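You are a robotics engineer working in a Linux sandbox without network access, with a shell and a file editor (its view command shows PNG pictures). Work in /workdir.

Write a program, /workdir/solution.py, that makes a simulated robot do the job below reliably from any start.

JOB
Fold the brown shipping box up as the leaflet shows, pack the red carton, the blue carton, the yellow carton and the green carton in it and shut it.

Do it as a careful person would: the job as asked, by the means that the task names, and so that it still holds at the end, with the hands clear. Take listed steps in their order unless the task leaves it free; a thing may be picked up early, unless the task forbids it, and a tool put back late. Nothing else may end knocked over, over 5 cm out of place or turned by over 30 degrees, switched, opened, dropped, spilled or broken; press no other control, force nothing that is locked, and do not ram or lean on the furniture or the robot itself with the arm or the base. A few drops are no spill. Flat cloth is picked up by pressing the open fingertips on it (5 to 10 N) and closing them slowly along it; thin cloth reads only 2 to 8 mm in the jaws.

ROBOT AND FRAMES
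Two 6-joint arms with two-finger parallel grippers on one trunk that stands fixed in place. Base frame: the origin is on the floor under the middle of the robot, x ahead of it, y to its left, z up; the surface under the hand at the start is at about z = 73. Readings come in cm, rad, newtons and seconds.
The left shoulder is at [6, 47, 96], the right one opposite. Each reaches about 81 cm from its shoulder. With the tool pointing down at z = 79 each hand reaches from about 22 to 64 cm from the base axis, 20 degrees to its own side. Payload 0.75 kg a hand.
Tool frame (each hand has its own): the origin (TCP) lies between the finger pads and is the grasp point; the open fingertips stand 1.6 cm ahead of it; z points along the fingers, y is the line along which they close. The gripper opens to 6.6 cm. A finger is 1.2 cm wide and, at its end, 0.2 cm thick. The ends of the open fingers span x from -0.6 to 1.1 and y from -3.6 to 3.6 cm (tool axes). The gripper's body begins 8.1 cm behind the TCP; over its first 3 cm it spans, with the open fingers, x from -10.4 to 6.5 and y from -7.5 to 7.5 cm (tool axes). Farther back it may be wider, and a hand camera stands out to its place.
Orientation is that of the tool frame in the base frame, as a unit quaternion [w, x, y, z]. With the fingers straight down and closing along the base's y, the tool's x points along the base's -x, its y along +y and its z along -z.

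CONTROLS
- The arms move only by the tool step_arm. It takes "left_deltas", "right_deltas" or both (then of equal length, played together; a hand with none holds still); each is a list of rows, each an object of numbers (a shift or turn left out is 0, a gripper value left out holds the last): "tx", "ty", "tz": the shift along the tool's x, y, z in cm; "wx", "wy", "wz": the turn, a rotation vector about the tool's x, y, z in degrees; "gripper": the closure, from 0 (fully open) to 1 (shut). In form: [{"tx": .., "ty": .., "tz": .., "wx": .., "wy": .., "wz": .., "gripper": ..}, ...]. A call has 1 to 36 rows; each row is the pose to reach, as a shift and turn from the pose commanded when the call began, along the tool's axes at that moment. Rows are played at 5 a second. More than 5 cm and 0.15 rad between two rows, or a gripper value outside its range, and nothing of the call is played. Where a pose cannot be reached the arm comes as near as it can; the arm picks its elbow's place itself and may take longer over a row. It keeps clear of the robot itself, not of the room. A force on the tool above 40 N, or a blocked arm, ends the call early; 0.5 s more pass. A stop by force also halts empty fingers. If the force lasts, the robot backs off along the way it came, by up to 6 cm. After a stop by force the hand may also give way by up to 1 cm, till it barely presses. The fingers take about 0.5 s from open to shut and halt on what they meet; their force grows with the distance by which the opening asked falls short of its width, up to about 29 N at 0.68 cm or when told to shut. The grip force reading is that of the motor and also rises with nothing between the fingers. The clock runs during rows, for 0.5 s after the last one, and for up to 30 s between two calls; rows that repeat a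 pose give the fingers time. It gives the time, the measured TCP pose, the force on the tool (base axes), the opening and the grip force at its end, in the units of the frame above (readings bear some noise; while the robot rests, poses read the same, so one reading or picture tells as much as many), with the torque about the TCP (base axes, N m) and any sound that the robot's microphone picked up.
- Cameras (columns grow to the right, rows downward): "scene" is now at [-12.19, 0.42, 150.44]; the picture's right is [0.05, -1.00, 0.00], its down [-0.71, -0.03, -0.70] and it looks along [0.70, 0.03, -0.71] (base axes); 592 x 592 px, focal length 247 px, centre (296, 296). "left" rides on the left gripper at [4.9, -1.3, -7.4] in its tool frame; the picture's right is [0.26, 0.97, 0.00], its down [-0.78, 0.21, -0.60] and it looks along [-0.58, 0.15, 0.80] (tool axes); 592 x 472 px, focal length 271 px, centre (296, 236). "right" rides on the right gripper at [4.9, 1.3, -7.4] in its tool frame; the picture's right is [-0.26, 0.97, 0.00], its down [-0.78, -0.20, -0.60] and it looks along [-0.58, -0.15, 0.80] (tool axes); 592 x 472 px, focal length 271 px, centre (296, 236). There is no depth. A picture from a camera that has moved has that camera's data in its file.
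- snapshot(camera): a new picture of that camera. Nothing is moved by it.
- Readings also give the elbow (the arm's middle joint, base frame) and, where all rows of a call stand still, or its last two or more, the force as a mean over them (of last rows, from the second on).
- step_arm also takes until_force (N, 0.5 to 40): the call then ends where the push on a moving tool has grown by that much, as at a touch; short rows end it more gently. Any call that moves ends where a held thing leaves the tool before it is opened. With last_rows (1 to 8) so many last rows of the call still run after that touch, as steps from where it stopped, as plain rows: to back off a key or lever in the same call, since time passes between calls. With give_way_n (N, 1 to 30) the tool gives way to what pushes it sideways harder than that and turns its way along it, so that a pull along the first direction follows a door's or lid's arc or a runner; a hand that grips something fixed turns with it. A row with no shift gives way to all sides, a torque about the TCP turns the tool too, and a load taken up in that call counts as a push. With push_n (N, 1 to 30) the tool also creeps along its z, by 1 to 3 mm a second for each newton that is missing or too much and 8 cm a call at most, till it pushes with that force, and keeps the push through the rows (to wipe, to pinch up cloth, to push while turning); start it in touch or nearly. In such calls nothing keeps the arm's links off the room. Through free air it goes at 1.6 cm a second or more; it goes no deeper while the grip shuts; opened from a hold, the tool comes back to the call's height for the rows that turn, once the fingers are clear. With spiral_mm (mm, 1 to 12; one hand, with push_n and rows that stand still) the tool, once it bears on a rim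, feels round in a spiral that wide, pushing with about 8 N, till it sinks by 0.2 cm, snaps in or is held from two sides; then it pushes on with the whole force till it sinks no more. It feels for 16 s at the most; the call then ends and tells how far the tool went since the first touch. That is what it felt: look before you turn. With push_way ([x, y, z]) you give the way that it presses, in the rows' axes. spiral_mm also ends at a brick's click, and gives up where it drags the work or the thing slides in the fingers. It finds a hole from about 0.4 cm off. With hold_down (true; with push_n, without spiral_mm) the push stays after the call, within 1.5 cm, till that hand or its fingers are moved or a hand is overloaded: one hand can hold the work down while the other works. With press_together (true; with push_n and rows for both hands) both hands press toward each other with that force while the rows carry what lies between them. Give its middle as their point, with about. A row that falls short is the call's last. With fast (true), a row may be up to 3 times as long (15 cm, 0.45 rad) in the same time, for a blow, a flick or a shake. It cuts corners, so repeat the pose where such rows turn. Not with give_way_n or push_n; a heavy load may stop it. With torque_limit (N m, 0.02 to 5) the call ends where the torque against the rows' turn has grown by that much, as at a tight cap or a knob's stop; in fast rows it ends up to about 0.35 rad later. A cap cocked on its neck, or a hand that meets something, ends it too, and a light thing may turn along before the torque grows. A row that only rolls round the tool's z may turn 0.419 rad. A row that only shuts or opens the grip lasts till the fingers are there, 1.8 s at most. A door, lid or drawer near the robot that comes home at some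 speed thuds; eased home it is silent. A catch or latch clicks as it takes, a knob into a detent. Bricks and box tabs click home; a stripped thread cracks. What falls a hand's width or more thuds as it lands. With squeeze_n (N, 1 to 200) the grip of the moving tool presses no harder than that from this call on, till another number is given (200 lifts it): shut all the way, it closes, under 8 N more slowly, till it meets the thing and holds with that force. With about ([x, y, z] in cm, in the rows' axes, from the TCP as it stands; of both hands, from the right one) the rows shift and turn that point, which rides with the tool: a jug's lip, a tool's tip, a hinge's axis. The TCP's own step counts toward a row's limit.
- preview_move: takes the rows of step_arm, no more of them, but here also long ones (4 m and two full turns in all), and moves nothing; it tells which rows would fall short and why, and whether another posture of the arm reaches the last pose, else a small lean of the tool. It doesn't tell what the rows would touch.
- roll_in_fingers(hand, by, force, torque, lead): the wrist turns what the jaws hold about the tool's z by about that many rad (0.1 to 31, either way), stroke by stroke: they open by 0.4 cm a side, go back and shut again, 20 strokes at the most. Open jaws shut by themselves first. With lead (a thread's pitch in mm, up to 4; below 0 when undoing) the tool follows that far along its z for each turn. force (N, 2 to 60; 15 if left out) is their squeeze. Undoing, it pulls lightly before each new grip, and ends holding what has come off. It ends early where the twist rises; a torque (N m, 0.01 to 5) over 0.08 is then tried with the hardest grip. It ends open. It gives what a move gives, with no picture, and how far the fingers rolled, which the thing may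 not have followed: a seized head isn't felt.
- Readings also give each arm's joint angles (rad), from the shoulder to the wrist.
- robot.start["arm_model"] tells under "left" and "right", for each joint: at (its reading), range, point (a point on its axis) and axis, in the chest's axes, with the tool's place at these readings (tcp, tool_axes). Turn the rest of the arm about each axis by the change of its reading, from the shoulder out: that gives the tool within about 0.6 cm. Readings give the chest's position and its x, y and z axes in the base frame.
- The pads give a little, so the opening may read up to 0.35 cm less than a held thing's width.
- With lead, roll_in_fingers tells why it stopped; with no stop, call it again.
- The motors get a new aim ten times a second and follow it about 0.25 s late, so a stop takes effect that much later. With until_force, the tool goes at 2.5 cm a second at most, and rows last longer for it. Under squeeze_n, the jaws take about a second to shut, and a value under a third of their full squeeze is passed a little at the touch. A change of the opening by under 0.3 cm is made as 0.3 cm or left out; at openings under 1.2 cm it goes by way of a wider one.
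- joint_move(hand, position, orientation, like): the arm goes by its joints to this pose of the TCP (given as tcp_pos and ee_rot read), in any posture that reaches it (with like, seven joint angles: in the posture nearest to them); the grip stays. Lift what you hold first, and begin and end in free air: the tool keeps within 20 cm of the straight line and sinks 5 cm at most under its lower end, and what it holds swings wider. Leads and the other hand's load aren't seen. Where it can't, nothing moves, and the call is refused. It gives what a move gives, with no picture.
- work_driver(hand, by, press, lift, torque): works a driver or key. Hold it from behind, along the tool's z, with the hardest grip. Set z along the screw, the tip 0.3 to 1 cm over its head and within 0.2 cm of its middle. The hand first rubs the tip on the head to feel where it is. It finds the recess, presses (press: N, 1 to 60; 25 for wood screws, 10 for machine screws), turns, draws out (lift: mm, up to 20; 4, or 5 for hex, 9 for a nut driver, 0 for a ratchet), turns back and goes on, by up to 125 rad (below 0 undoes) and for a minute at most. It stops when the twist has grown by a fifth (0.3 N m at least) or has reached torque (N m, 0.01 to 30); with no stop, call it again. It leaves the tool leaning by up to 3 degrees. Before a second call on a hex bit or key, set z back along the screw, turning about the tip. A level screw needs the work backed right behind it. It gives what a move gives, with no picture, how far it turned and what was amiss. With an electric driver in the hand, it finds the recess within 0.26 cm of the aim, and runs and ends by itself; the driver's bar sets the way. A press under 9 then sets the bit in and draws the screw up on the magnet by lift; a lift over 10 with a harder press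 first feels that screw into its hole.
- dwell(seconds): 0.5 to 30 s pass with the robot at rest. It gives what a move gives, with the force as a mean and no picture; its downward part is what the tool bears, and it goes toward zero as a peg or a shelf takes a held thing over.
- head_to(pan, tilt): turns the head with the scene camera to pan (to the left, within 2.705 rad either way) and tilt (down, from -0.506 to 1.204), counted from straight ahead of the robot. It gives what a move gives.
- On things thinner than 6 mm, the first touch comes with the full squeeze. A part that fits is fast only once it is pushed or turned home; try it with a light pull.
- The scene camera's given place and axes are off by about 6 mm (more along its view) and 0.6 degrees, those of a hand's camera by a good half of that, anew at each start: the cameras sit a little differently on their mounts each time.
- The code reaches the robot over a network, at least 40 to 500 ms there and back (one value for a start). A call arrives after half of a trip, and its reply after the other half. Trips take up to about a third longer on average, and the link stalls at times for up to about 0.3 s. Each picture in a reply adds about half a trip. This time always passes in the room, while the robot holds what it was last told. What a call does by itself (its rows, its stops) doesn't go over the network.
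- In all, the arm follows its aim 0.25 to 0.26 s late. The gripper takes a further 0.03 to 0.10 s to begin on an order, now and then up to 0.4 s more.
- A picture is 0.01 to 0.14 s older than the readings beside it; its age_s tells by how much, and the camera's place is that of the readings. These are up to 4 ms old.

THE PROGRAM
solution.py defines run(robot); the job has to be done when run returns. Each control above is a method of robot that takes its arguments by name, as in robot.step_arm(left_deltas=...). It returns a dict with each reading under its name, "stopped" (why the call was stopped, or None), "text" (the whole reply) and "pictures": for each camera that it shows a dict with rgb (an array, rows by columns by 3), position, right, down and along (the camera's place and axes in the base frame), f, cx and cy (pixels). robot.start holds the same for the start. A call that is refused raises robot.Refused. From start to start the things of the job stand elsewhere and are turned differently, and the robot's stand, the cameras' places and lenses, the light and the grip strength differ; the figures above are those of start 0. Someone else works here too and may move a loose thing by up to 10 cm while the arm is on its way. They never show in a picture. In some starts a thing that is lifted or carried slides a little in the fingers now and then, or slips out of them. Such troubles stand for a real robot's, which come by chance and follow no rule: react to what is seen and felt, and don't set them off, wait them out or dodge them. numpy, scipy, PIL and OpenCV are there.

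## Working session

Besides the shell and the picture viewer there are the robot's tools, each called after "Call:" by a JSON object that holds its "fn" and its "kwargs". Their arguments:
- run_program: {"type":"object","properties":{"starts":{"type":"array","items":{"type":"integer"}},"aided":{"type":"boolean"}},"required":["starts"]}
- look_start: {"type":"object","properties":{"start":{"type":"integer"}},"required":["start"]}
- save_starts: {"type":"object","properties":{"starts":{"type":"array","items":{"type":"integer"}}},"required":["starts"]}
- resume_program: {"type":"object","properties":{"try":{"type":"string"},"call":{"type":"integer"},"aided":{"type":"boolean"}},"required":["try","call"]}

Start 0 reads:
time: 0.0
left_tcp_pos: [37.93, 17.62, 98.83]
left_ee_rot: [-0.004, 0.001, 1.0, 0.004]
left_contact_force: [-0.2, -0.9, 0.4]
left_ft_torque: [-0.03, 0.01, -0.03]
left_gripper_width: 6.59
left_finger_force: 0.0
left_joint angles: [0.744, 0.276, 0.0, 1.443, 0.002, 1.433, 0.742]
left_elbow: [16.2, 37.6, 123.21]
right_tcp_pos: [38.96, -15.14, 96.6]
right_ee_rot: [-0.003, 0.0, 1.0, -0.005]
right_contact_force: [0.1, -0.2, 0.5]
right_ft_torque: [0.01, 0.01, 0.01]
right_gripper_width: 6.59
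right_finger_force: 0.0
right_joint angles: [0.77, 0.375, 0.0, 1.368, -0.002, 1.412, 0.768]
right_elbow: [17.91, -35.5, 121.71]
chest position: [0.01, -0.0, 96.0]
chest axes: [[1.0, 0.0, 0.0], [0.0, 1.0, 0.0], [0.0, 0.0, 1.0]]
head pan, tilt: [0.049, 0.791]
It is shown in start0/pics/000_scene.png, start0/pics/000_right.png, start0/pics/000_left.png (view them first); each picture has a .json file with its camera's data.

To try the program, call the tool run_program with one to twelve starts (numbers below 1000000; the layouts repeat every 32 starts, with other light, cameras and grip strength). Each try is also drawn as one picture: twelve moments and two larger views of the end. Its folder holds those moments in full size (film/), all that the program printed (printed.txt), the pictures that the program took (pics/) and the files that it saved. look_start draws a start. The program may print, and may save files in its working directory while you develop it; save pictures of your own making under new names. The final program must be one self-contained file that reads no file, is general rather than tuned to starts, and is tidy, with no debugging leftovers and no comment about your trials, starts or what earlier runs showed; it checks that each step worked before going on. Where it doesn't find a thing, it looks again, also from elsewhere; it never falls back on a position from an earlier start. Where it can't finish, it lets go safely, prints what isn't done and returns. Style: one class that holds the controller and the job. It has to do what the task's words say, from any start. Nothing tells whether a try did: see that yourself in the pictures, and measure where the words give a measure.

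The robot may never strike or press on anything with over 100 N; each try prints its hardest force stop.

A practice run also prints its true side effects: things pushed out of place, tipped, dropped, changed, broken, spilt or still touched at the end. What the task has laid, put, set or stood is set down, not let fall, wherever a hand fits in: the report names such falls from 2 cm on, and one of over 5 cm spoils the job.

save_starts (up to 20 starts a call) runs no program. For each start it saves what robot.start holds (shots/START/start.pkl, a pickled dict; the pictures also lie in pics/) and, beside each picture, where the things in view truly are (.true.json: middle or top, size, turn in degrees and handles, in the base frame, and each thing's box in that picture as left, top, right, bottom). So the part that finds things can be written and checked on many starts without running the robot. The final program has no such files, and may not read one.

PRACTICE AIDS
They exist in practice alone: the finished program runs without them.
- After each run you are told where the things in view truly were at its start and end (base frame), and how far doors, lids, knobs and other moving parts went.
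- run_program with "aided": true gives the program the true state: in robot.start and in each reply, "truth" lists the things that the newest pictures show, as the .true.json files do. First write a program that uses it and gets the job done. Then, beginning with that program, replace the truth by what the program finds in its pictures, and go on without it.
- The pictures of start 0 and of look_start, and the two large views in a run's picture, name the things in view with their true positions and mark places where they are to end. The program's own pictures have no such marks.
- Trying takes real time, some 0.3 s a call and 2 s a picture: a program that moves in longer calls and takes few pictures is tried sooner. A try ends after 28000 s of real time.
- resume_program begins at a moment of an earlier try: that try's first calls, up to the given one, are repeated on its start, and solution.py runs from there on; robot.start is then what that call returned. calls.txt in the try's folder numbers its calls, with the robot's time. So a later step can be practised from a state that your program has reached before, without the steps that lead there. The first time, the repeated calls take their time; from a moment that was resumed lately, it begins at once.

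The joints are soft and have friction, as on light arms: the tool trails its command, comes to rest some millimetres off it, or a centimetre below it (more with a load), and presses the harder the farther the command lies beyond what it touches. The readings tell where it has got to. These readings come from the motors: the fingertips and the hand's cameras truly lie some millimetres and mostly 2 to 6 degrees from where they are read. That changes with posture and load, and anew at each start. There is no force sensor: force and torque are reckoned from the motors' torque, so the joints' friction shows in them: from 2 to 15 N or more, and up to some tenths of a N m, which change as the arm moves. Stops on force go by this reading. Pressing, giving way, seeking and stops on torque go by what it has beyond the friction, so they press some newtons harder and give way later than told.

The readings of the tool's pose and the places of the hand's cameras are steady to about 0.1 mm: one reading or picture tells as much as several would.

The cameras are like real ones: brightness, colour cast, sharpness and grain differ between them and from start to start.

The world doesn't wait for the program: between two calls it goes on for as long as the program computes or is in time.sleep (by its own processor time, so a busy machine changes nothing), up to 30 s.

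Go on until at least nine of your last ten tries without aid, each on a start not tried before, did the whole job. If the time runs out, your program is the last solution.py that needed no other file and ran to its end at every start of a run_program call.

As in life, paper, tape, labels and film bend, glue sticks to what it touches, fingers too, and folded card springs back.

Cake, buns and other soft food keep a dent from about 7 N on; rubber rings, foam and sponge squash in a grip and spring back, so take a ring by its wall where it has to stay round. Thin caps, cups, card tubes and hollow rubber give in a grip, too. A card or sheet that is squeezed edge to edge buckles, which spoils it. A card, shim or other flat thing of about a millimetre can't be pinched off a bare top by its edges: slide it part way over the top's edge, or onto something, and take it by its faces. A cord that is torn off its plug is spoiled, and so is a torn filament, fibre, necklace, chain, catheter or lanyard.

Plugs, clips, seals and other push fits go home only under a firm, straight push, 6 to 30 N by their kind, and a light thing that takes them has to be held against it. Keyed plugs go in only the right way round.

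```bash
cd /workdir; ls -laR . | head -50; cat start0/pics/*.json; nproc; free -g; python3 -V
```

```text
.:
total 16
drwxr-xr-x  4 agent agent 4096 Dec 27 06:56 .
drwxr-xr-x 22 root  root  4096 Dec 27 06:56 ..
drwxr-xr-x  2 agent agent 4096 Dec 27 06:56 pics
drwxr-xr-x  3 agent agent 4096 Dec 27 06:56 start0

./pics:
total 8
drwxr-xr-x 2 agent agent 4096 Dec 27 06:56 .
drwxr-xr-x 4 agent agent 4096 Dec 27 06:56 ..

./start0:
total 12
drwxr-xr-x 3 agent agent 4096 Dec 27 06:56 .
drwxr-xr-x 4 agent agent 4096 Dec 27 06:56 ..
drwxr-xr-x 2 agent agent 4096 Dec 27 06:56 pics

./start0/pics:
total 1348
drwxr-xr-x 2 agent agent   4096 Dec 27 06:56 .
drwxr-xr-x 3 agent agent   4096 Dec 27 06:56 ..
-rw-r--r-- 1 agent agent    193 Jan  1  1970 000_left.json
-rw-r--r-- 1 agent agent 406065 Jan  1  1970 000_left.png
-rw-r--r-- 1 agent agent    197 Jan  1  1970 000_right.json
-rw-r--r-- 1 agent agent 402214 Jan  1  1970 000_right.png
-rw-r--r-- 1 agent agent    195 Jan  1  1970 000_scene.json
-rw-r--r-- 1 agent agent 544299 Jan  1  1970 000_scene.png
{"position": [33.14, 16.35, 106.29], "right": [-0.2543, 0.9671, 0.007], "down": [0.7806, 0.2009, 0.5919], "along": [0.571, 0.1561, -0.806], "f": 270.8, "cx": 296.0, "cy": 236.0, "age_s": 0.028}{"position": [34.19, -13.73, 103.96], "right": [0.2558, 0.9666, -0.0123], "down": [0.78, -0.1988, 0.5934], "along": [0.5712, -0.1613, -0.8049], "f": 270.8, "cx": 296.0, "cy": 236.0, "age_s": 0.027}{"position": [-12.19, 0.42, 150.44], "right": [0.0485, -0.9988, 0.0], "down": [-0.7105, -0.0345, -0.7028], "along": [0.702, 0.0341, -0.7113], "f": 247.1, "cx": 296.0, "cy": 296.0, "age_s": 0.052}2
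               total        used        free      shared  buff/cache   available
Mem:               3           0           3           0           0           3
Swap:              0           0           0
Python 3.13.15
```

View /workdir/start0/pics/000_scene.png

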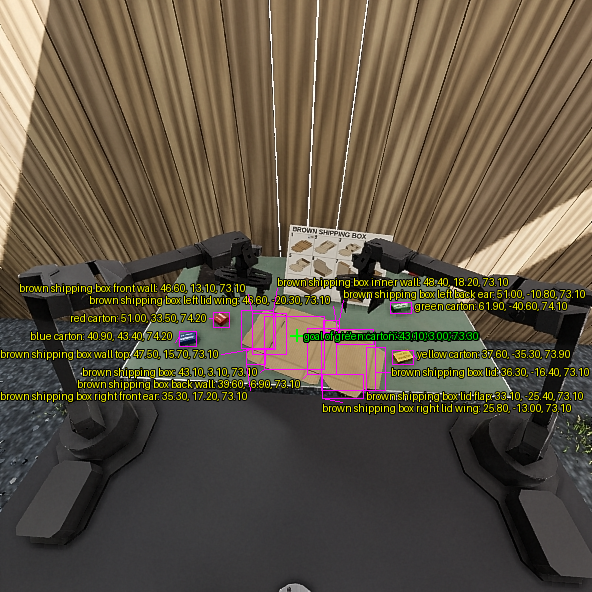

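View /workdir/start0/pics/000_right.png

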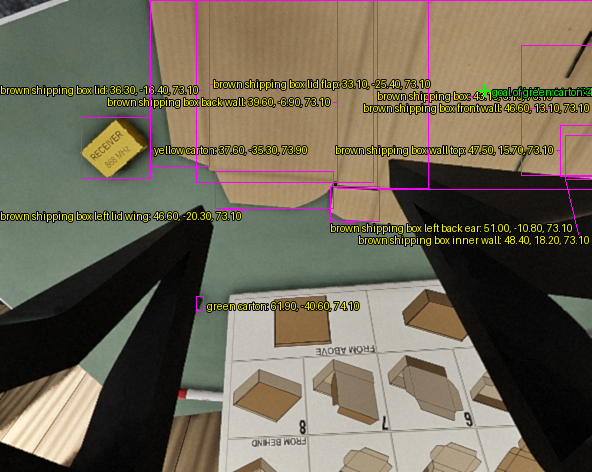

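View /workdir/start0/pics/000_left.png

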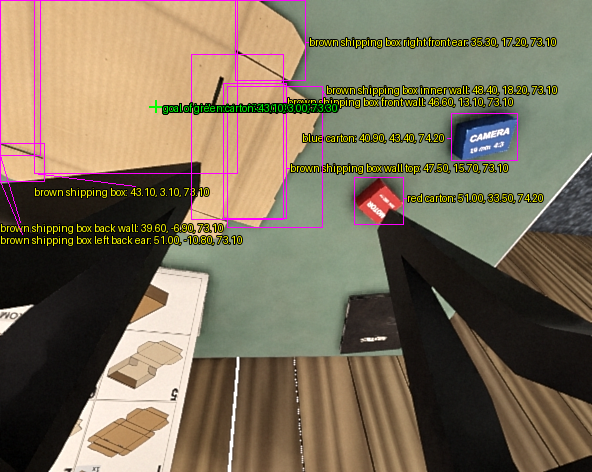

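Call:
{"fn": "save_starts", "kwargs": {"starts": [0,1,2,3,4,5,6,7,8,9,10,11,12,13,14,15]}}

```text
shots/0: start.pkl, pics/000_scene.true.json, pics/000_right.true.json, pics/000_left.true.json
shots/1: start.pkl, pics/000_scene.true.json, pics/000_right.true.json, pics/000_left.true.json
shots/2: start.pkl, pics/000_scene.true.json, pics/000_right.true.json, pics/000_left.true.json
shots/3: start.pkl, pics/000_scene.true.json, pics/000_right.true.json, pics/000_left.true.json
shots/4: start.pkl, pics/000_scene.true.json, pics/000_right.true.json, pics/000_left.true.json
shots/5: start.pkl, pics/000_scene.true.json, pics/000_right.true.json, pics/000_left.true.json
shots/6: start.pkl, pics/000_scene.true.json, pics/000_right.true.json, pics/000_left.true.json
shots/7: start.pkl, pics/000_scene.true.json, pics/000_right.true.json, pics/000_left.true.json
shots/8: start.pkl, pics/000_scene.true.json, pics/000_right.true.json, pics/000_left.true.json
shots/9: start.pkl, pics/000_scene.true.json, pics/000_right.true.json, pics/000_left.true.json
shots/10: start.pkl, pics/000_scene.true.json, pics/000_right.true.json, pics/000_left.true.json
shots/11: start.pkl, pics/000_scene.true.json, pics/000_right.true.json, pics/000_left.true.json
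shots/12: start.pkl, pics/000_scene.true.json, pics/000_right.true.json, pics/000_left.true.json
shots/13: start.pkl, pics/000_scene.true.json, pics/000_right.true.json, pics/000_left.true.json
shots/14: start.pkl, pics/000_scene.true.json, pics/000_right.true.json, pics/000_left.true.json
shots/15: start.pkl, pics/000_scene.true.json, pics/000_right.true.json, pics/000_left.true.json
```

```bash
cd /workdir; ls -R shots/0; cat shots/0/pics/000_scene.true.json; python3 -c "
import pickle
d=pickle.load(open('shots/0/start.pkl','rb'))
for k,v in d.items():
    if k!='pictures': print(k,':',v)
for k,v in d['pictures'].items(): print(k,{a:b for a,b in v.items() if a!='rgb'})
"; pip list 2>/dev/null
```

```text
shots/0:
pics
start.pkl

shots/0/pics:
000_left.json
000_left.png
000_left.true.json
000_right.json
000_right.png
000_right.true.json
000_scene.json
000_scene.png
000_scene.true.json
{"time_s": 0.0, "things": [{"name": "brown shipping box", "centre": [43.1, 3.1, 73.1], "size": [19.3, 16.3, 0.3], "yaw": 161.0, "tilt": 0, "foot_top_z": [73.0, 73.3], "box": [264, 316, 324, 369]}, {"name": "red carton", "centre": [51.0, 33.5, 74.2], "size": [4.4, 4.4, 2.4], "yaw": -124.0, "tilt": 0, "foot_top_z": [73.0, 75.4], "box": [213, 312, 229, 327]}, {"name": "brown shipping box inside", "top": [43.1, 3.0, 73.3], "size": [16.6, 12.6], "yaw": 161.0}, {"name": "blue carton", "centre": [40.9, 43.4, 74.2], "size": [5.6, 3.8, 2.4], "yaw": 110.0, "tilt": 0, "foot_top_z": [73.0, 75.4], "box": [179, 331, 196, 346]}, {"name": "yellow carton", "centre": [37.6, -35.3, 73.9], "size": [6.0, 3.4, 1.8], "yaw": 110.0, "tilt": 0, "foot_top_z": [73.0, 74.8], "box": [392, 350, 413, 364]}, {"name": "green carton", "centre": [61.9, -40.6, 74.1], "size": [7.8, 2.8, 2.2], "yaw": -74.0, "tilt": 0, "foot_top_z":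 [73.0, 75.2], "box": [390, 302, 411, 313]}, {"name": "brown shipping box lid", "centre": [36.3, -16.4, 73.1], "moves": "turns", "axis": [-0.94, 0.33, 0.0], "pivot": [38.8, -9.1, 73.1], "now": 0.0, "shut_open": [90.0, 0.0], "box": [321, 333, 375, 390]}, {"name": "brown shipping box back wall", "centre": [39.6, -6.9, 73.1], "moves": "turns", "axis": [-0.94, 0.33, 0.0], "pivot": [40.4, -4.6, 73.1], "now": -0.0, "shut_open": [90.0, 0.0], "box": [307, 328, 336, 374]}, {"name": "brown shipping box left lid wing", "centre": [46.6, -20.3, 73.1], "handles": [[47.6, -21.8, 73.1]], "moves": "turns", "axis": [-0.33, -0.94, 0.0], "pivot": [45.0, -19.4, 73.1], "now": 0.0, "shut_open": [90.0, 0.0], "box": [337, 329, 373, 344]}, {"name": "brown shipping box right front ear", "centre": [35.3, 17.2, 73.1], "handles": [[36.4, 19.2, 73.1]], "moves": "turns", "axis": [0.94, -0.33, 0.0], "pivot": [34.3, 14.5, 73.1], "now": -0.0, "shut_open": [90.0, 0.0], "box": [246, 349, 265, 364]}, {"name": "brown shipping box lid flap", "centre": [33.1, -25.4, 73.1], "handles": [[32.7, -26.6, 73.1]], "moves": "turns", "axis": [-0.94, 0.33, 0.0], "pivot": [33.8, -23.6, 73.1], "now": 0.0, "shut_open": [90.0, 0.0], "box": [366, 347, 385, 390]}, {"name": "brown shipping box left back ear", "centre": [51.0, -10.8, 73.1], "handles": [[49.4, -12.4, 73.1]], "moves": "turns", "axis": [-0.94, 0.33, 0.0], "pivot": [52.0, -8.3, 73.1], "now": 0.0, "shut_open": [90.0, 0.0], "box": [323, 320, 339, 332]}, {"name": "brown shipping box right lid wing", "centre": [25.8, -13.0, 73.1], "handles": [[24.1, -13.6, 73.1]], "moves": "turns", "axis": [0.33, 0.94, 0.0], "pivot": [27.6, -13.3, 73.1], "now": 0.0, "shut_open": [90.0, 0.0], "box": [322, 374, 363, 398]}, {"name": "brown shipping box wall top", "centre": [47.5, 15.7, 73.1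], "moves": "turns", "axis": [0.94, -0.33, 0.0], "pivot": [47.4, 15.3, 73.1], "now": -0.0, "shut_open": [90.0, 0.0], "box": [252, 313, 275, 349]}, {"name": "brown shipping box front wall", "centre": [46.6, 13.1, 73.1], "moves": "turns", "axis": [0.94, -0.33, 0.0], "pivot": [45.8, 10.8, 73.1], "now": -0.0, "shut_open": [90.0, 0.0], "box": [252, 313, 286, 354]}, {"name": "brown shipping box inner wall", "centre": [48.4, 18.2, 73.1], "handles": [[48.9, 19.7, 73.1]], "moves": "turns", "axis": [0.94, -0.33, 0.0], "pivot": [47.6, 16.0, 73.1], "now": -0.0, "shut_open": [90.0, 0.0], "box": [241, 310, 273, 348]}]}stopped : None
text : time: 0.0
left_tcp_pos: [37.93, 17.62, 98.83]
left_ee_rot: [-0.004, 0.001, 1.0, 0.004]
left_contact_force: [-0.2, -0.9, 0.4]
left_ft_torque: [-0.03, 0.01, -0.03]
left_gripper_width: 6.59
left_finger_force: 0.0
left_joint angles: [0.744, 0.276, 0.0, 1.443, 0.002, 1.433, 0.742]
left_elbow: [16.2, 37.6, 123.21]
right_tcp_pos: [38.96, -15.14, 96.6]
right_ee_rot: [-0.003, 0.0, 1.0, -0.005]
right_contact_force: [0.1, -0.2, 0.5]
right_ft_torque: [0.01, 0.01, 0.01]
right_gripper_width: 6.59
right_finger_force: 0.0
right_joint angles: [0.77, 0.375, 0.0, 1.368, -0.002, 1.412, 0.768]
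right_elbow: [17.91, -35.5, 121.71]
chest position: [0.01, -0.0, 96.0]
chest axes: [[1.0, 0.0, 0.0], [0.0, 1.0, 0.0], [0.0, 0.0, 1.0]]
head pan, tilt: [0.049, 0.791]
time : 0.0
left_tcp_pos : [37.93, 17.62, 98.83]
left_ee_rot : [-0.004, 0.001, 1.0, 0.004]
left_contact_force : [-0.2, -0.9, 0.4]
left_ft_torque : [-0.03, 0.01, -0.03]
left_gripper_width : 6.59
left_finger_force : 0.0
left_joint angles : [0.744, 0.276, 0.0, 1.443, 0.002, 1.433, 0.742]
left_elbow : [16.2, 37.6, 123.21]
right_tcp_pos : [38.96, -15.14, 96.6]
right_ee_rot : [-0.003, 0.0, 1.0, -0.005]
right_contact_force : [0.1, -0.2, 0.5]
right_ft_torque : [0.01, 0.01, 0.01]
right_gripper_width : 6.59
right_finger_force : 0.0
right_joint angles : [0.77, 0.375, 0.0, 1.368, -0.002, 1.412, 0.768]
right_elbow : [17.91, -35.5, 121.71]
chest position : [0.01, -0.0, 96.0]
chest axes : [[1.0, 0.0, 0.0], [0.0, 1.0, 0.0], [0.0, 0.0, 1.0]]
head pan, tilt : [0.049, 0.791]
arm_model : {'left': {'at': [0.74316, 0.27611, 0.0, 1.44286, 0.00157, 1.43344, 0.74107], 'range': [[-3.05433, 3.05433], [-1.81514, 1.22173], [0.0, 0.0], [0.03491, 3.10669], [-3.05433, 3.05433], [-1.8326, 2.19911], [-3.05433, 3.05433]], 'point': [[6.0, 47.0, -4.8], [6.0, 47.0, 0.0], [6.0, 47.0, 0.0], [16.24, 37.59, 27.24], [30.8, 24.21, 24.29], [38.09, 17.51, 22.81], [37.99, 17.58, 12.34]], 'axis': [[0.0, 0.0, -1.0], [0.6766, 0.7363, 0.0], [0.0, 0.0, 0.0], [0.6766, 0.7363, 0.0], [-0.7283, 0.6692, 0.1476], [0.6765, 0.7365, -0.0015], [0.009, -0.0061, 0.9999]], 'slides': [False, False, False, False, False, False, False], 'tcp': [37.92, 17.64, 2.84], 'tool_axes': [[-1.0, 0.0011, 0.0082], [0.0011, 1.0, 0.0061], [-0.0082, 0.0061, -0.9999]]}, 'right': {'at': [0.76952, 0.37559, 0.0, 1.36764, -0.00175, 1.41162, 0.76812], 'range': [[-3.05433, 3.05433], [-1.81514, 1.22173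], [0.0, 0.0], [0.03491, 3.10669], [-3.05433, 3.05433], [-1.8326, 2.19911], [-3.05433, 3.05433]], 'point': [[6.0, -47.0, -4.81], [6.0, -47.0, 0.0], [6.0, -47.0, 0.0], [17.89, -35.49, 25.72], [32.04, -21.78, 22.29], [39.11, -14.93, 20.58], [39.03, -15.03, 10.1]], 'axis': [[0.0, 0.0, 1.0], [-0.6957, 0.7183, 0.0], [0.0, 0.0, 0.0], [-0.6957, 0.7183, 0.0], [0.7077, 0.6854, -0.1716], [-0.6959, 0.7181, -0.0016], [-0.0084, -0.0104, -0.9999]], 'slides': [False, False, False, False, False, False, False], 'tcp': [38.96, -15.13, 0.6], 'tool_axes': [[-1.0, -0.0008, 0.0076], [-0.0008, 0.9999, -0.0104], [-0.0076, -0.0104, -0.9999]]}}
scene {'position': array([-12.19,   0.42, 150.44]), 'right': array([ 0.0485, -0.9988,  0.    ]), 'down': array([-0.7105, -0.0345, -0.7028]), 'along': array([ 0.702 ,  0.0341, -0.7113]), 'f': 247.1, 'cx': 296.0, 'cy': 296.0, 'age_s': 0.052}
right {'position': array([ 34.19, -13.73, 103.96]), 'right': array([ 0.2558,  0.9666, -0.0123]), 'down': array([ 0.78  , -0.1988,  0.5934]), 'along': array([ 0.5712, -0.1613, -0.8049]), 'f': 270.8, 'cx': 296.0, 'cy': 236.0, 'age_s': 0.027}
left {'position': array([ 33.14,  16.35, 106.29]), 'right': array([-0.2543,  0.9671,  0.007 ]), 'down': array([0.7806, 0.2009, 0.5919]), 'along': array([ 0.571 ,  0.1561, -0.806 ]), 'f': 270.8, 'cx': 296.0, 'cy': 236.0, 'age_s': 0.028}
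```

Call:
{"fn": "save_starts", "kwargs": {"starts": [16,17,18,19,20,21,22,23,24,25,26,27,28,29,30,31]}}

```text
shots/16: start.pkl, pics/000_scene.true.json, pics/000_right.true.json, pics/000_left.true.json
shots/17: start.pkl, pics/000_scene.true.json, pics/000_right.true.json, pics/000_left.true.json
shots/18: start.pkl, pics/000_scene.true.json, pics/000_right.true.json, pics/000_left.true.json
shots/19: start.pkl, pics/000_scene.true.json, pics/000_right.true.json, pics/000_left.true.json
shots/20: start.pkl, pics/000_scene.true.json, pics/000_right.true.json, pics/000_left.true.json
shots/21: start.pkl, pics/000_scene.true.json, pics/000_right.true.json, pics/000_left.true.json
shots/22: start.pkl, pics/000_scene.true.json, pics/000_right.true.json, pics/000_left.true.json
shots/23: start.pkl, pics/000_scene.true.json, pics/000_right.true.json, pics/000_left.true.json
shots/24: start.pkl, pics/000_scene.true.json, pics/000_right.true.json, pics/000_left.true.json
shots/25: start.pkl, pics/000_scene.true.json, pics/000_right.true.json, pics/000_left.true.json
shots/26: start.pkl, pics/000_scene.true.json, pics/000_right.true.json, pics/000_left.true.json
shots/27: start.pkl, pics/000_scene.true.json, pics/000_right.true.json, pics/000_left.true.json
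shots/28: start.pkl, pics/000_scene.true.json, pics/000_right.true.json, pics/000_left.true.json
shots/29: start.pkl, pics/000_scene.true.json, pics/000_right.true.json, pics/000_left.true.json
shots/30: start.pkl, pics/000_scene.true.json, pics/000_right.true.json, pics/000_left.true.json
shots/31: start.pkl, pics/000_scene.true.json, pics/000_right.true.json, pics/000_left.true.json
```

```bash
cd /workdir; cat > summ.py <<'E'
import json,glob
for s in range(32):
    T={}
    for c in ['left','right','scene']:
        for t in json.load(open(f'shots/{s}/pics/000_{c}.true.json'))['things']:
            T[t['name']]=t
    b=T['brown shipping box']
    print(s,b['centre'],b['size'],b['yaw'],T.get('brown shipping box inside',{}).get('size'),' | '.join(f"{n[:3]} {T[n]['centre'][:2]} {T[n]['size']} {T[n]['yaw']}" for n in T if 'carton' in n))
    print('   ',[n.replace('brown shipping box','') for n in T if 'carton' not in n])
E
python3 summ.py
python3 -c "
from PIL import Image
for k in range(2):
    W=Image.new('RGB',(4*480,4*300))
    for i in range(16):
        im=Image.open(f'shots/{k*16+i}/pics/000_scene.png').crop((136,200,456,400)).resize((480,300),Image.LANCZOS)
        W.paste(im,(i%4*480,i//4*300))
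    W.save(f'pics/all{k}.png')
"
```

```text
0 [43.1, 3.1, 73.1] [19.3, 16.3, 0.3] 161.0 [16.6, 12.6] red [51.0, 33.5] [4.4, 4.4, 2.4] -124.0 | blu [40.9, 43.4] [5.6, 3.8, 2.4] 110.0 | yel [37.6, -35.3] [6.0, 3.4, 1.8] 110.0 | gre [61.9, -40.6] [7.8, 2.8, 2.2] -74.0
    ['', ' inside', ' lid', ' back wall', ' left lid wing', ' right front ear', ' lid flap', ' left back ear', ' right lid wing', ' wall top', ' front wall', ' inner wall']
1 [34.8, 9.0, 73.1] [19.3, 16.3, 0.3] -175.0 [16.6, 12.6] red [23.3, 41.7] [4.4, 4.4, 2.4] -160.0 | blu [35.0, 41.2] [5.6, 3.8, 2.4] 138.0 | yel [32.0, -32.4] [6.0, 3.4, 1.8] -172.0 | gre [53.6, -36.3] [7.8, 2.8, 2.2] 92.0
    ['', ' inside', ' back wall', ' lid', ' right lid wing', ' right back ear', ' left lid wing', ' left back ear', ' lid flap', ' right side', ' left side', ' inner wall']
2 [41.2, -0.4, 73.1] [19.3, 16.3, 0.3] 175.0 [16.6, 12.6] red [39.7, 38.1] [4.4, 4.4, 2.4] 145.0 | blu [62.9, 21.7] [5.6, 3.8, 2.4] 85.0 | yel [52.1, -37.3] [6.0, 3.4, 1.8] 4.0 | gre [48.8, -50.7] [7.8, 2.8, 2.2] 116.0
    ['', ' inside', ' lid', ' inner wall', ' wall top', ' front wall', ' right lid wing', ' back wall', ' right front ear', ' lid flap', ' right back ear', ' left lid wing']
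3 [44.2, 9.6, 73.1] [19.3, 16.3, 0.3] 146.0 [16.6, 12.6] red [28.1, 25.9] [4.4, 4.4, 2.4] 93.0 | blu [33.9, 35.0] [5.6, 3.8, 2.4] -121.0 | yel [31.0, -33.3] [6.0, 3.4, 1.8] 157.0 | gre [53.1, -13.5] [7.8, 2.8, 2.2] 34.0
    ['', ' inside', ' right side', ' right front ear', ' front wall', ' right back ear', ' wall top', ' inner wall', ' back wall', ' left side', ' lid', ' left front ear']
4 [41.6, 16.4, 73.1] [19.3, 16.3, 0.3] 162.0 [16.6, 12.6] red [66.5, 36.0] [4.4, 4.4, 2.4] 97.0 | blu [62.5, 48.6] [5.6, 3.8, 2.4] -124.0 | yel [61.6, -26.4] [6.0, 3.4, 1.8] -39.0 | gre [40.8, -24.0] [7.8, 2.8, 2.2] -104.0
    ['', ' inside', ' right side', ' right front ear', ' front wall', ' wall top', ' right lid wing', ' lid', ' right back ear', ' inner wall', ' lid flap', ' back wall']
5 [39.6, 15.7, 73.1] [19.3, 16.3, 0.3] 150.0 [16.6, 12.6] red [44.5, 42.2] [4.4, 4.4, 2.4] 179.0 | blu [28.8, 42.1] [5.6, 3.8, 2.4] -91.0 | yel [39.1, -36.4] [6.0, 3.4, 1.8] 158.0 | gre [57.2, -17.5] [7.8, 2.8, 2.2] 138.0
    ['', ' inside', ' left lid wing', ' right front ear', ' lid', ' front wall', ' right side', ' wall top', ' lid flap', ' inner wall', ' left back ear', ' back wall']
6 [44.1, 11.1, 73.1] [19.3, 16.3, 0.3] 141.0 [16.6, 12.6] red [46.6, 38.6] [4.4, 4.4, 2.4] -163.0 | blu [38.0, 48.9] [5.6, 3.8, 2.4] -125.0 | yel [39.7, -25.2] [6.0, 3.4, 1.8] 135.0 | gre [56.2, -22.9] [7.8, 2.8, 2.2] -99.0
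    ['', ' inside', ' lid', ' left lid wing', ' back wall', ' lid flap', ' left back ear', ' right lid wing', ' right side', ' right back ear', ' right front ear', ' left side']
7 [45.7, -7.8, 73.1] [19.3, 16.3, 0.3] 27.0 [16.6, 12.6] red [31.6, 29.3] [4.4, 4.4, 2.4] -46.0 | blu [34.7, 38.7] [5.6, 3.8, 2.4] -82.0 | yel [38.9, -38.3] [6.0, 3.4, 1.8] -171.0 | gre [68.1, -29.0] [7.8, 2.8, 2.2] 176.0
    ['', ' inside', ' left front ear', ' left side', ' lid', ' lid flap', ' left lid wing', ' front wall', ' back wall', ' right lid wing', ' wall top', ' inner wall']
8 [41.8, -2.9, 73.1] [19.3, 16.3, 0.3] -15.0 [16.6, 12.6] red [30.4, 24.7] [4.4, 4.4, 2.4] -174.0 | blu [33.3, 42.9] [5.6, 3.8, 2.4] 74.0 | yel [56.9, -26.1] [6.0, 3.4, 1.8] -92.0 | gre [53.4, -39.1] [7.8, 2.8, 2.2] -14.0
    ['', ' inside', ' wall top', ' inner wall', ' front wall', ' left lid wing', ' back wall', ' lid', ' left back ear', ' right front ear', ' left front ear', ' lid flap']
9 [39.0, 15.7, 73.1] [19.3, 16.3, 0.3] 164.0 [16.6, 12.6] red [33.9, 45.6] [4.4, 4.4, 2.4] 113.0 | blu [57.9, 37.3] [5.6, 3.8, 2.4] 1.0 | yel [33.3, -22.2] [6.0, 3.4, 1.8] -108.0 | gre [56.4, -32.1] [7.8, 2.8, 2.2] -90.0
    ['', ' inside', ' lid', ' lid flap', ' right lid wing', ' back wall', ' left lid wing', ' right back ear', ' left back ear', ' front wall', ' wall top', ' inner wall']
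10 [42.4, 10.7, 73.1] [19.3, 16.3, 0.3] 146.0 [16.6, 12.6] red [34.3, 38.6] [4.4, 4.4, 2.4] 138.0 | blu [52.8, 44.8] [5.6, 3.8, 2.4] -143.0 | yel [54.6, -25.9] [6.0, 3.4, 1.8] 74.0 | gre [45.8, -20.8] [7.8, 2.8, 2.2] -176.0
    ['', ' inside', ' lid', ' left lid wing', ' right front ear', ' back wall', ' left back ear', ' lid flap', ' right lid wing', ' inner wall', ' wall top', ' front wall']
11 [39.6, 11.0, 73.1] [19.3, 16.3, 0.3] -163.0 [16.6, 12.6] red [26.4, 35.4] [4.4, 4.4, 2.4] -37.0 | blu [34.1, 38.0] [5.6, 3.8, 2.4] -97.0 | yel [35.9, -36.1] [6.0, 3.4, 1.8] 166.0 | gre [29.0, -20.2] [7.8, 2.8, 2.2] 8.0
    ['', ' inside', ' wall top', ' front wall', ' inner wall', ' right back ear', ' right front ear', ' left front ear', ' right lid wing', ' right side', ' back wall', ' left side']
12 [43.4, 12.7, 73.1] [19.3, 16.3, 0.3] -15.0 [16.6, 12.6] red [31.5, 41.8] [4.4, 4.4, 2.4] -56.0 | blu [53.4, 49.7] [5.6, 3.8, 2.4] 154.0 | yel [32.7, -24.8] [6.0, 3.4, 1.8] 22.0 | gre [47.5, -12.8] [7.8, 2.8, 2.2] 48.0
    ['', ' inside', ' inner wall', ' wall top', ' left lid wing', ' front wall', ' left front ear', ' lid', ' left back ear', ' lid flap', ' back wall', ' right front ear']
13 [40.1, -0.6, 73.1] [19.3, 16.3, 0.3] 149.0 [16.6, 12.6] red [36.8, 33.7] [4.4, 4.4, 2.4] -141.0 | blu [45.5, 38.3] [5.6, 3.8, 2.4] 155.0 | yel [61.2, -25.0] [6.0, 3.4, 1.8] -129.0 | gre [48.0, -41.1] [7.8, 2.8, 2.2] 155.0
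    ['', ' inside', ' left lid wing', ' lid', ' left back ear', ' back wall', ' lid flap', ' left side', ' right lid wing', ' right side', ' right back ear', ' right front ear']
14 [46.5, -1.1, 73.1] [19.3, 16.3, 0.3] -164.0 [16.6, 12.6] red [38.3, 36.0] [4.4, 4.4, 2.4] 62.0 | blu [47.1, 40.1] [5.6, 3.8, 2.4] 139.0 | yel [35.0, -36.2] [6.0, 3.4, 1.8] -103.0 | gre [50.9, -39.5] [7.8, 2.8, 2.2] -27.0
    ['', ' inside', ' right front ear', ' inner wall', ' wall top', ' front wall', ' right back ear', ' right side', ' right lid wing', ' left front ear', ' back wall', ' lid']
15 [46.6, -0.5, 73.1] [19.3, 16.3, 0.3] 180.0 [16.6, 12.6] red [29.4, 30.0] [4.4, 4.4, 2.4] 159.0 | blu [33.9, 21.7] [5.6, 3.8, 2.4] 91.0 | yel [26.2, -23.0] [6.0, 3.4, 1.8] -50.0 | gre [28.3, -50.2] [7.8, 2.8, 2.2] -92.0
    ['', ' inside', ' right front ear', ' wall top', ' front wall', ' inner wall', ' right side', ' right back ear', ' left front ear', ' right lid wing', ' left side', ' back wall']
16 [38.5, -0.7, 73.1] [19.3, 16.3, 0.3] 170.0 [16.6, 12.6] red [45.5, 25.2] [4.4, 4.4, 2.4] 57.0 | blu [55.9, 27.8] [5.6, 3.8, 2.4] 15.0 | yel [30.8, -38.5] [6.0, 3.4, 1.8] 26.0 | gre [34.3, -48.7] [7.8, 2.8, 2.2] -129.0
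    ['', ' inside', ' left lid wing', ' right front ear', ' front wall', ' wall top', ' inner wall', ' lid flap', ' right side', ' lid', ' left back ear', ' left front ear']
17 [44.6, 0.8, 73.1] [19.3, 16.3, 0.3] -162.0 [16.6, 12.6] red [33.4, 40.8] [4.4, 4.4, 2.4] 139.0 | blu [51.1, 37.3] [5.6, 3.8, 2.4] -75.0 | yel [33.5, -23.9] [6.0, 3.4, 1.8] 76.0 | gre [52.5, -38.6] [7.8, 2.8, 2.2] -172.0
    ['', ' inside', ' right back ear', ' right lid wing', ' back wall', ' lid', ' right side', ' lid flap', ' inner wall', ' wall top', ' front wall', ' left lid wing']
18 [43.3, 4.3, 73.1] [19.3, 16.3, 0.3] -173.0 [16.6, 12.6] red [39.8, 41.3] [4.4, 4.4, 2.4] 152.0 | blu [65.8, 40.5] [5.6, 3.8, 2.4] 91.0 | yel [38.4, -38.5] [6.0, 3.4, 1.8] -8.0 | gre [59.6, -33.8] [7.8, 2.8, 2.2] 32.0
    ['', ' inside', ' right front ear', ' front wall', ' wall top', ' inner wall', ' right side', ' right back ear', ' right lid wing', ' left front ear', ' back wall', ' left side']
19 [43.7, 4.8, 73.1] [19.3, 16.3, 0.3] 177.0 [16.6, 12.6] red [42.2, 36.3] [4.4, 4.4, 2.4] 32.0 | blu [65.3, 25.1] [5.6, 3.8, 2.4] -71.0 | yel [44.5, -30.3] [6.0, 3.4, 1.8] 152.0 | gre [40.3, -38.5] [7.8, 2.8, 2.2] -9.0
    ['', ' inside', ' right lid wing', ' right back ear', ' lid', ' back wall', ' right front ear', ' right side', ' lid flap', ' front wall', ' wall top', ' inner wall']
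20 [42.7, 3.6, 73.1] [19.3, 16.3, 0.3] 151.0 [16.6, 12.6] red [40.2, 30.0] [4.4, 4.4, 2.4] 46.0 | blu [59.1, 35.9] [5.6, 3.8, 2.4] 15.0 | yel [42.0, -36.7] [6.0, 3.4, 1.8] -47.0 | gre [54.2, -32.2] [7.8, 2.8, 2.2] -170.0
    ['', ' inside', ' right front ear', ' right side', ' front wall', ' wall top', ' inner wall', ' lid', ' back wall', ' right lid wing', ' right back ear', ' left lid wing']
21 [35.3, -6.3, 73.1] [19.3, 16.3, 0.3] 165.0 [16.6, 12.6] red [29.3, 27.3] [4.4, 4.4, 2.4] -119.0 | blu [51.9, 29.9] [5.6, 3.8, 2.4] -65.0 | yel [49.4, -41.3] [6.0, 3.4, 1.8] -169.0 | gre [58.9, -32.7] [7.8, 2.8, 2.2] 119.0
    ['', ' inside', ' left lid wing', ' left back ear', ' inner wall', ' wall top', ' front wall', ' right front ear', ' lid', ' back wall', ' lid flap', ' right side']
22 [42.4, 2.3, 73.1] [19.3, 16.3, 0.3] -178.0 [16.6, 12.6] red [41.9, 44.0] [4.4, 4.4, 2.4] 2.0 | blu [46.2, 32.8] [5.6, 3.8, 2.4] -158.0 | yel [67.9, -30.0] [6.0, 3.4, 1.8] -132.0 | gre [40.8, -40.7] [7.8, 2.8, 2.2] -46.0
    ['', ' inside', ' lid', ' right lid wing', ' back wall', ' right back ear', ' lid flap', ' left lid wing', ' inner wall', ' left back ear', ' wall top', ' right side']
23 [47.8, 15.9, 73.1] [19.3, 16.3, 0.3] 167.0 [16.6, 12.6] red [42.8, 44.7] [4.4, 4.4, 2.4] 150.0 | blu [57.4, 42.3] [5.6, 3.8, 2.4] -68.0 | yel [44.9, -27.3] [6.0, 3.4, 1.8] -102.0 | gre [63.7, -24.3] [7.8, 2.8, 2.2] 155.0
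    ['', ' inside', ' right lid wing', ' lid flap', ' lid', ' right front ear', ' right back ear', ' back wall', ' right side', ' left lid wing', ' front wall', ' wall top']
24 [45.3, 8.3, 73.1] [19.3, 16.3, 0.3] 168.0 [16.6, 12.6] red [40.0, 32.8] [4.4, 4.4, 2.4] 179.0 | blu [30.5, 40.2] [5.6, 3.8, 2.4] 108.0 | yel [45.4, -32.6] [6.0, 3.4, 1.8] 139.0 | gre [36.1, -31.8] [7.8, 2.8, 2.2] -164.0
    ['', ' inside', ' right lid wing', ' lid', ' lid flap', ' right back ear', ' back wall', ' right front ear', ' right side', ' left lid wing', ' front wall', ' wall top']
25 [33.3, -10.3, 73.1] [19.3, 16.3, 0.3] -167.0 [16.6, 12.6] red [27.6, 36.7] [4.4, 4.4, 2.4] 128.0 | blu [40.2, 16.7] [5.6, 3.8, 2.4] 78.0 | yel [27.1, -48.2] [6.0, 3.4, 1.8] 104.0 | gre [52.6, -44.4] [7.8, 2.8, 2.2] 17.0
    ['', ' inside', ' lid', ' back wall', ' right lid wing', ' right back ear', ' lid flap', ' left lid wing', ' left back ear', ' inner wall', ' wall top', ' front wall']
26 [44.1, 14.8, 73.1] [19.3, 16.3, 0.3] 163.0 [16.6, 12.6] red [48.4, 41.4] [4.4, 4.4, 2.4] -172.0 | blu [39.0, 41.4] [5.6, 3.8, 2.4] -172.0 | yel [38.2, -24.6] [6.0, 3.4, 1.8] 31.0 | gre [60.6, -22.4] [7.8, 2.8, 2.2] -75.0
    ['', ' inside', ' wall top', ' inner wall', ' front wall', ' right front ear', ' lid', ' lid flap', ' right lid wing', ' left front ear', ' back wall', ' right side']
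27 [42.0, 5.3, 73.1] [19.3, 16.3, 0.3] -173.0 [16.6, 12.6] red [27.8, 31.9] [4.4, 4.4, 2.4] 52.0 | blu [64.8, 32.8] [5.6, 3.8, 2.4] -36.0 | yel [49.4, -34.1] [6.0, 3.4, 1.8] -43.0 | gre [45.2, -47.0] [7.8, 2.8, 2.2] -29.0
    ['', ' inside', ' right lid wing', ' right back ear', ' right front ear', ' lid', ' back wall', ' front wall', ' wall top', ' inner wall', ' right side', ' lid flap']
28 [34.1, 13.1, 73.1] [19.3, 16.3, 0.3] 173.0 [16.6, 12.6] red [58.8, 28.0] [4.4, 4.4, 2.4] -98.0 | blu [39.1, 38.1] [5.6, 3.8, 2.4] 64.0 | yel [24.3, -29.4] [6.0, 3.4, 1.8] -106.0 | gre [53.9, -21.9] [7.8, 2.8, 2.2] -16.0
    ['', ' inside', ' lid', ' right lid wing', ' back wall', ' wall top', ' inner wall', ' front wall', ' right back ear', ' lid flap', ' left lid wing', ' left front ear']
29 [38.5, 22.3, 73.1] [19.3, 16.3, 0.3] -154.0 [16.6, 12.6] red [54.5, 52.8] [4.4, 4.4, 2.4] 162.0 | blu [35.9, 47.1] [5.6, 3.8, 2.4] -25.0 | yel [32.1, -14.8] [6.0, 3.4, 1.8] -41.0 | gre [30.7, -32.3] [7.8, 2.8, 2.2] 112.0
    ['', ' inside', ' right lid wing', ' right back ear', ' lid', ' left front ear', ' front wall', ' wall top', ' back wall', ' inner wall', ' lid flap', ' left side']
30 [39.4, 4.6, 73.1] [19.3, 16.3, 0.3] -165.0 [16.6, 12.6] red [71.9, 24.1] [4.4, 4.4, 2.4] 126.0 | blu [51.6, 38.0] [5.6, 3.8, 2.4] -44.0 | yel [36.8, -33.4] [6.0, 3.4, 1.8] -125.0 | gre [47.6, -47.6] [7.8, 2.8, 2.2] -50.0
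    ['', ' inside', ' front wall', ' wall top', ' right front ear', ' inner wall', ' right side', ' left front ear', ' left side', ' back wall', ' right back ear', ' right lid wing']
31 [47.7, -3.4, 73.1] [19.3, 16.3, 0.3] -167.0 [16.6, 12.6] red [37.5, 39.2] [4.4, 4.4, 2.4] -97.0 | blu [54.6, 28.0] [5.6, 3.8, 2.4] -16.0 | yel [35.9, -30.8] [6.0, 3.4, 1.8] -21.0 | gre [69.0, -36.5] [7.8, 2.8, 2.2] -100.0
    ['', ' inside', ' right front ear', ' inner wall', ' wall top', ' front wall', ' right side', ' left front ear', ' right back ear', ' left side', ' right lid wing', ' back wall']
```

View /workdir/pics/all0.png

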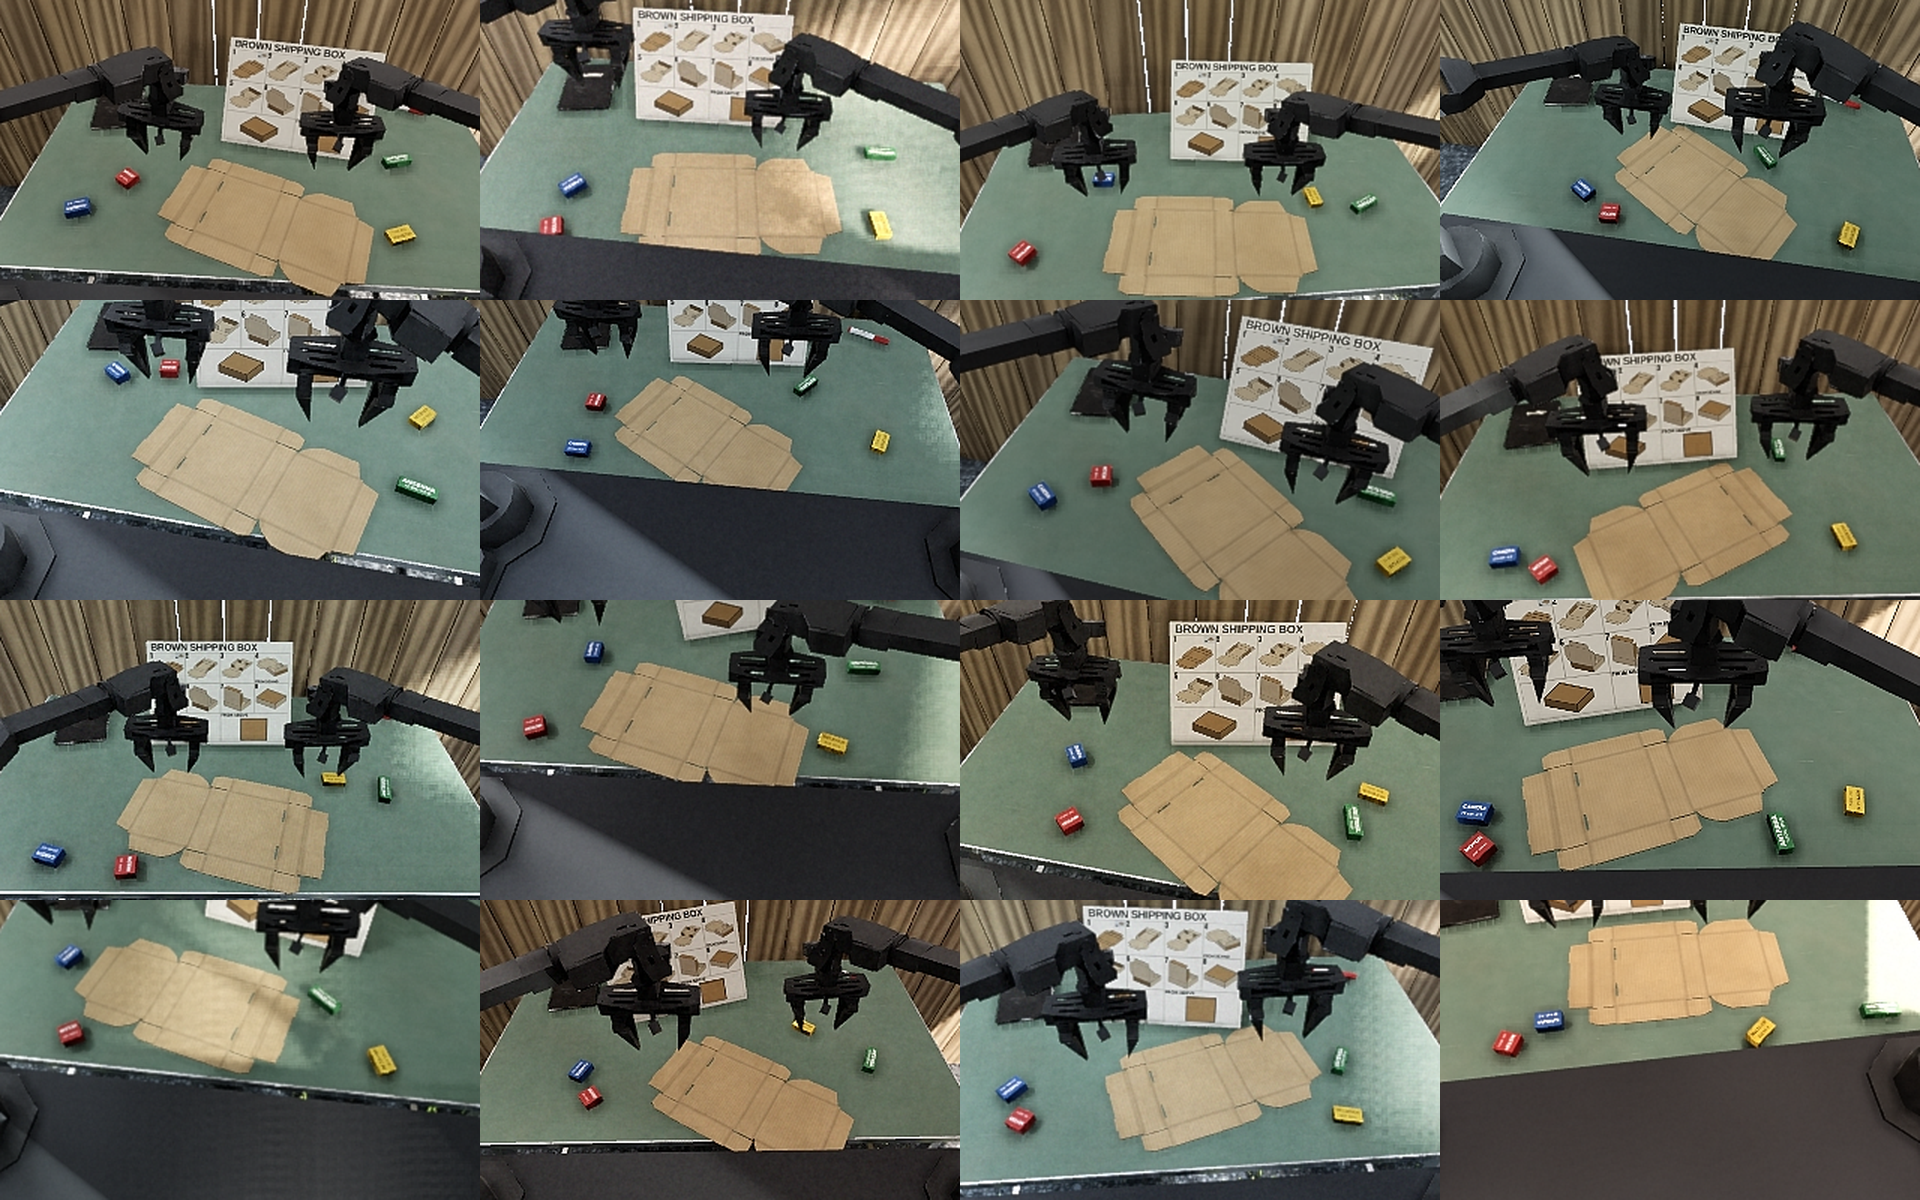

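```bash
cd /workdir; cat > solution.py <<'E'
import numpy as np, json, pickle
from scipy.spatial.transform import Rotation as Rot
from PIL import Image

def quat(R):
    q=Rot.from_matrix(R).as_quat(); return [float(q[3]),float(q[0]),float(q[1]),float(q[2])]
def mat(q): return Rot.from_quat([q[1],q[2],q[3],q[0]]).as_matrix()
DOWN=np.diag([-1.,1,-1])
def run(robot):
    r=robot.start
    print([k for k in r]); print(r.get('truth'))
    print([m for m in dir(robot) if not m.startswith('_')])
    cmd={h:(np.array(r[h+'_tcp_pos']),mat(r[h+'_ee_rot'])) for h in('left','right')}
    def go(h,p,R,g=None):
        p0,R0=cmd[h]
        d=R0.T@(np.array(p)-p0); w=Rot.from_matrix(R0.T@R).as_rotvec()
        n=int(max(np.linalg.norm(d)/3,np.linalg.norm(w)/0.12))+1
        rows=[]
        for i in range(1,n+1):
            a=d*i/n;b=np.degrees(w*i/n)
            row=dict(tx=a[0],ty=a[1],tz=a[2],wx=b[0],wy=b[1],wz=b[2])
            if g is not None: row['gripper']=g
            rows.append(row)
        r=robot.step_arm(**{h+'_deltas':rows})
        cmd[h]=(np.array(p,float),R)
        print(r['text']); print(list(r), list(r.get('pictures',{})))
        return r
    def snap(c):
        r=robot.snapshot(camera=c)
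        print(r['text'],list(r)); return r
    Ry=lambda a:Rot.from_euler('y',a,degrees=True).as_matrix()
    Rz=lambda a:Rot.from_euler('z',a,degrees=True).as_matrix()
    go('left',[40,30,105],DOWN)
    go('right',[58,-8,92],Ry(-40)@DOWN)
    snap('right')
    go('right',[64,-8,88],Ry(-40)@DOWN)
    snap('right')
    go('right',[64,-16,88],Ry(-40)@DOWN)
    snap('right')
    go('right',[64,-2,88],Ry(-40)@DOWN)
    snap('right')
    go('right',[38,-10,100],Ry(30)@DOWN)
    snap('right')
    go('right',[38,5,92],Ry(30)@DOWN)
    snap('right')
    go('right',[30,-18,92],Ry(30)@DOWN,1)
    snap('right')
    snap('scene')
E
```

```text
(no output)
```

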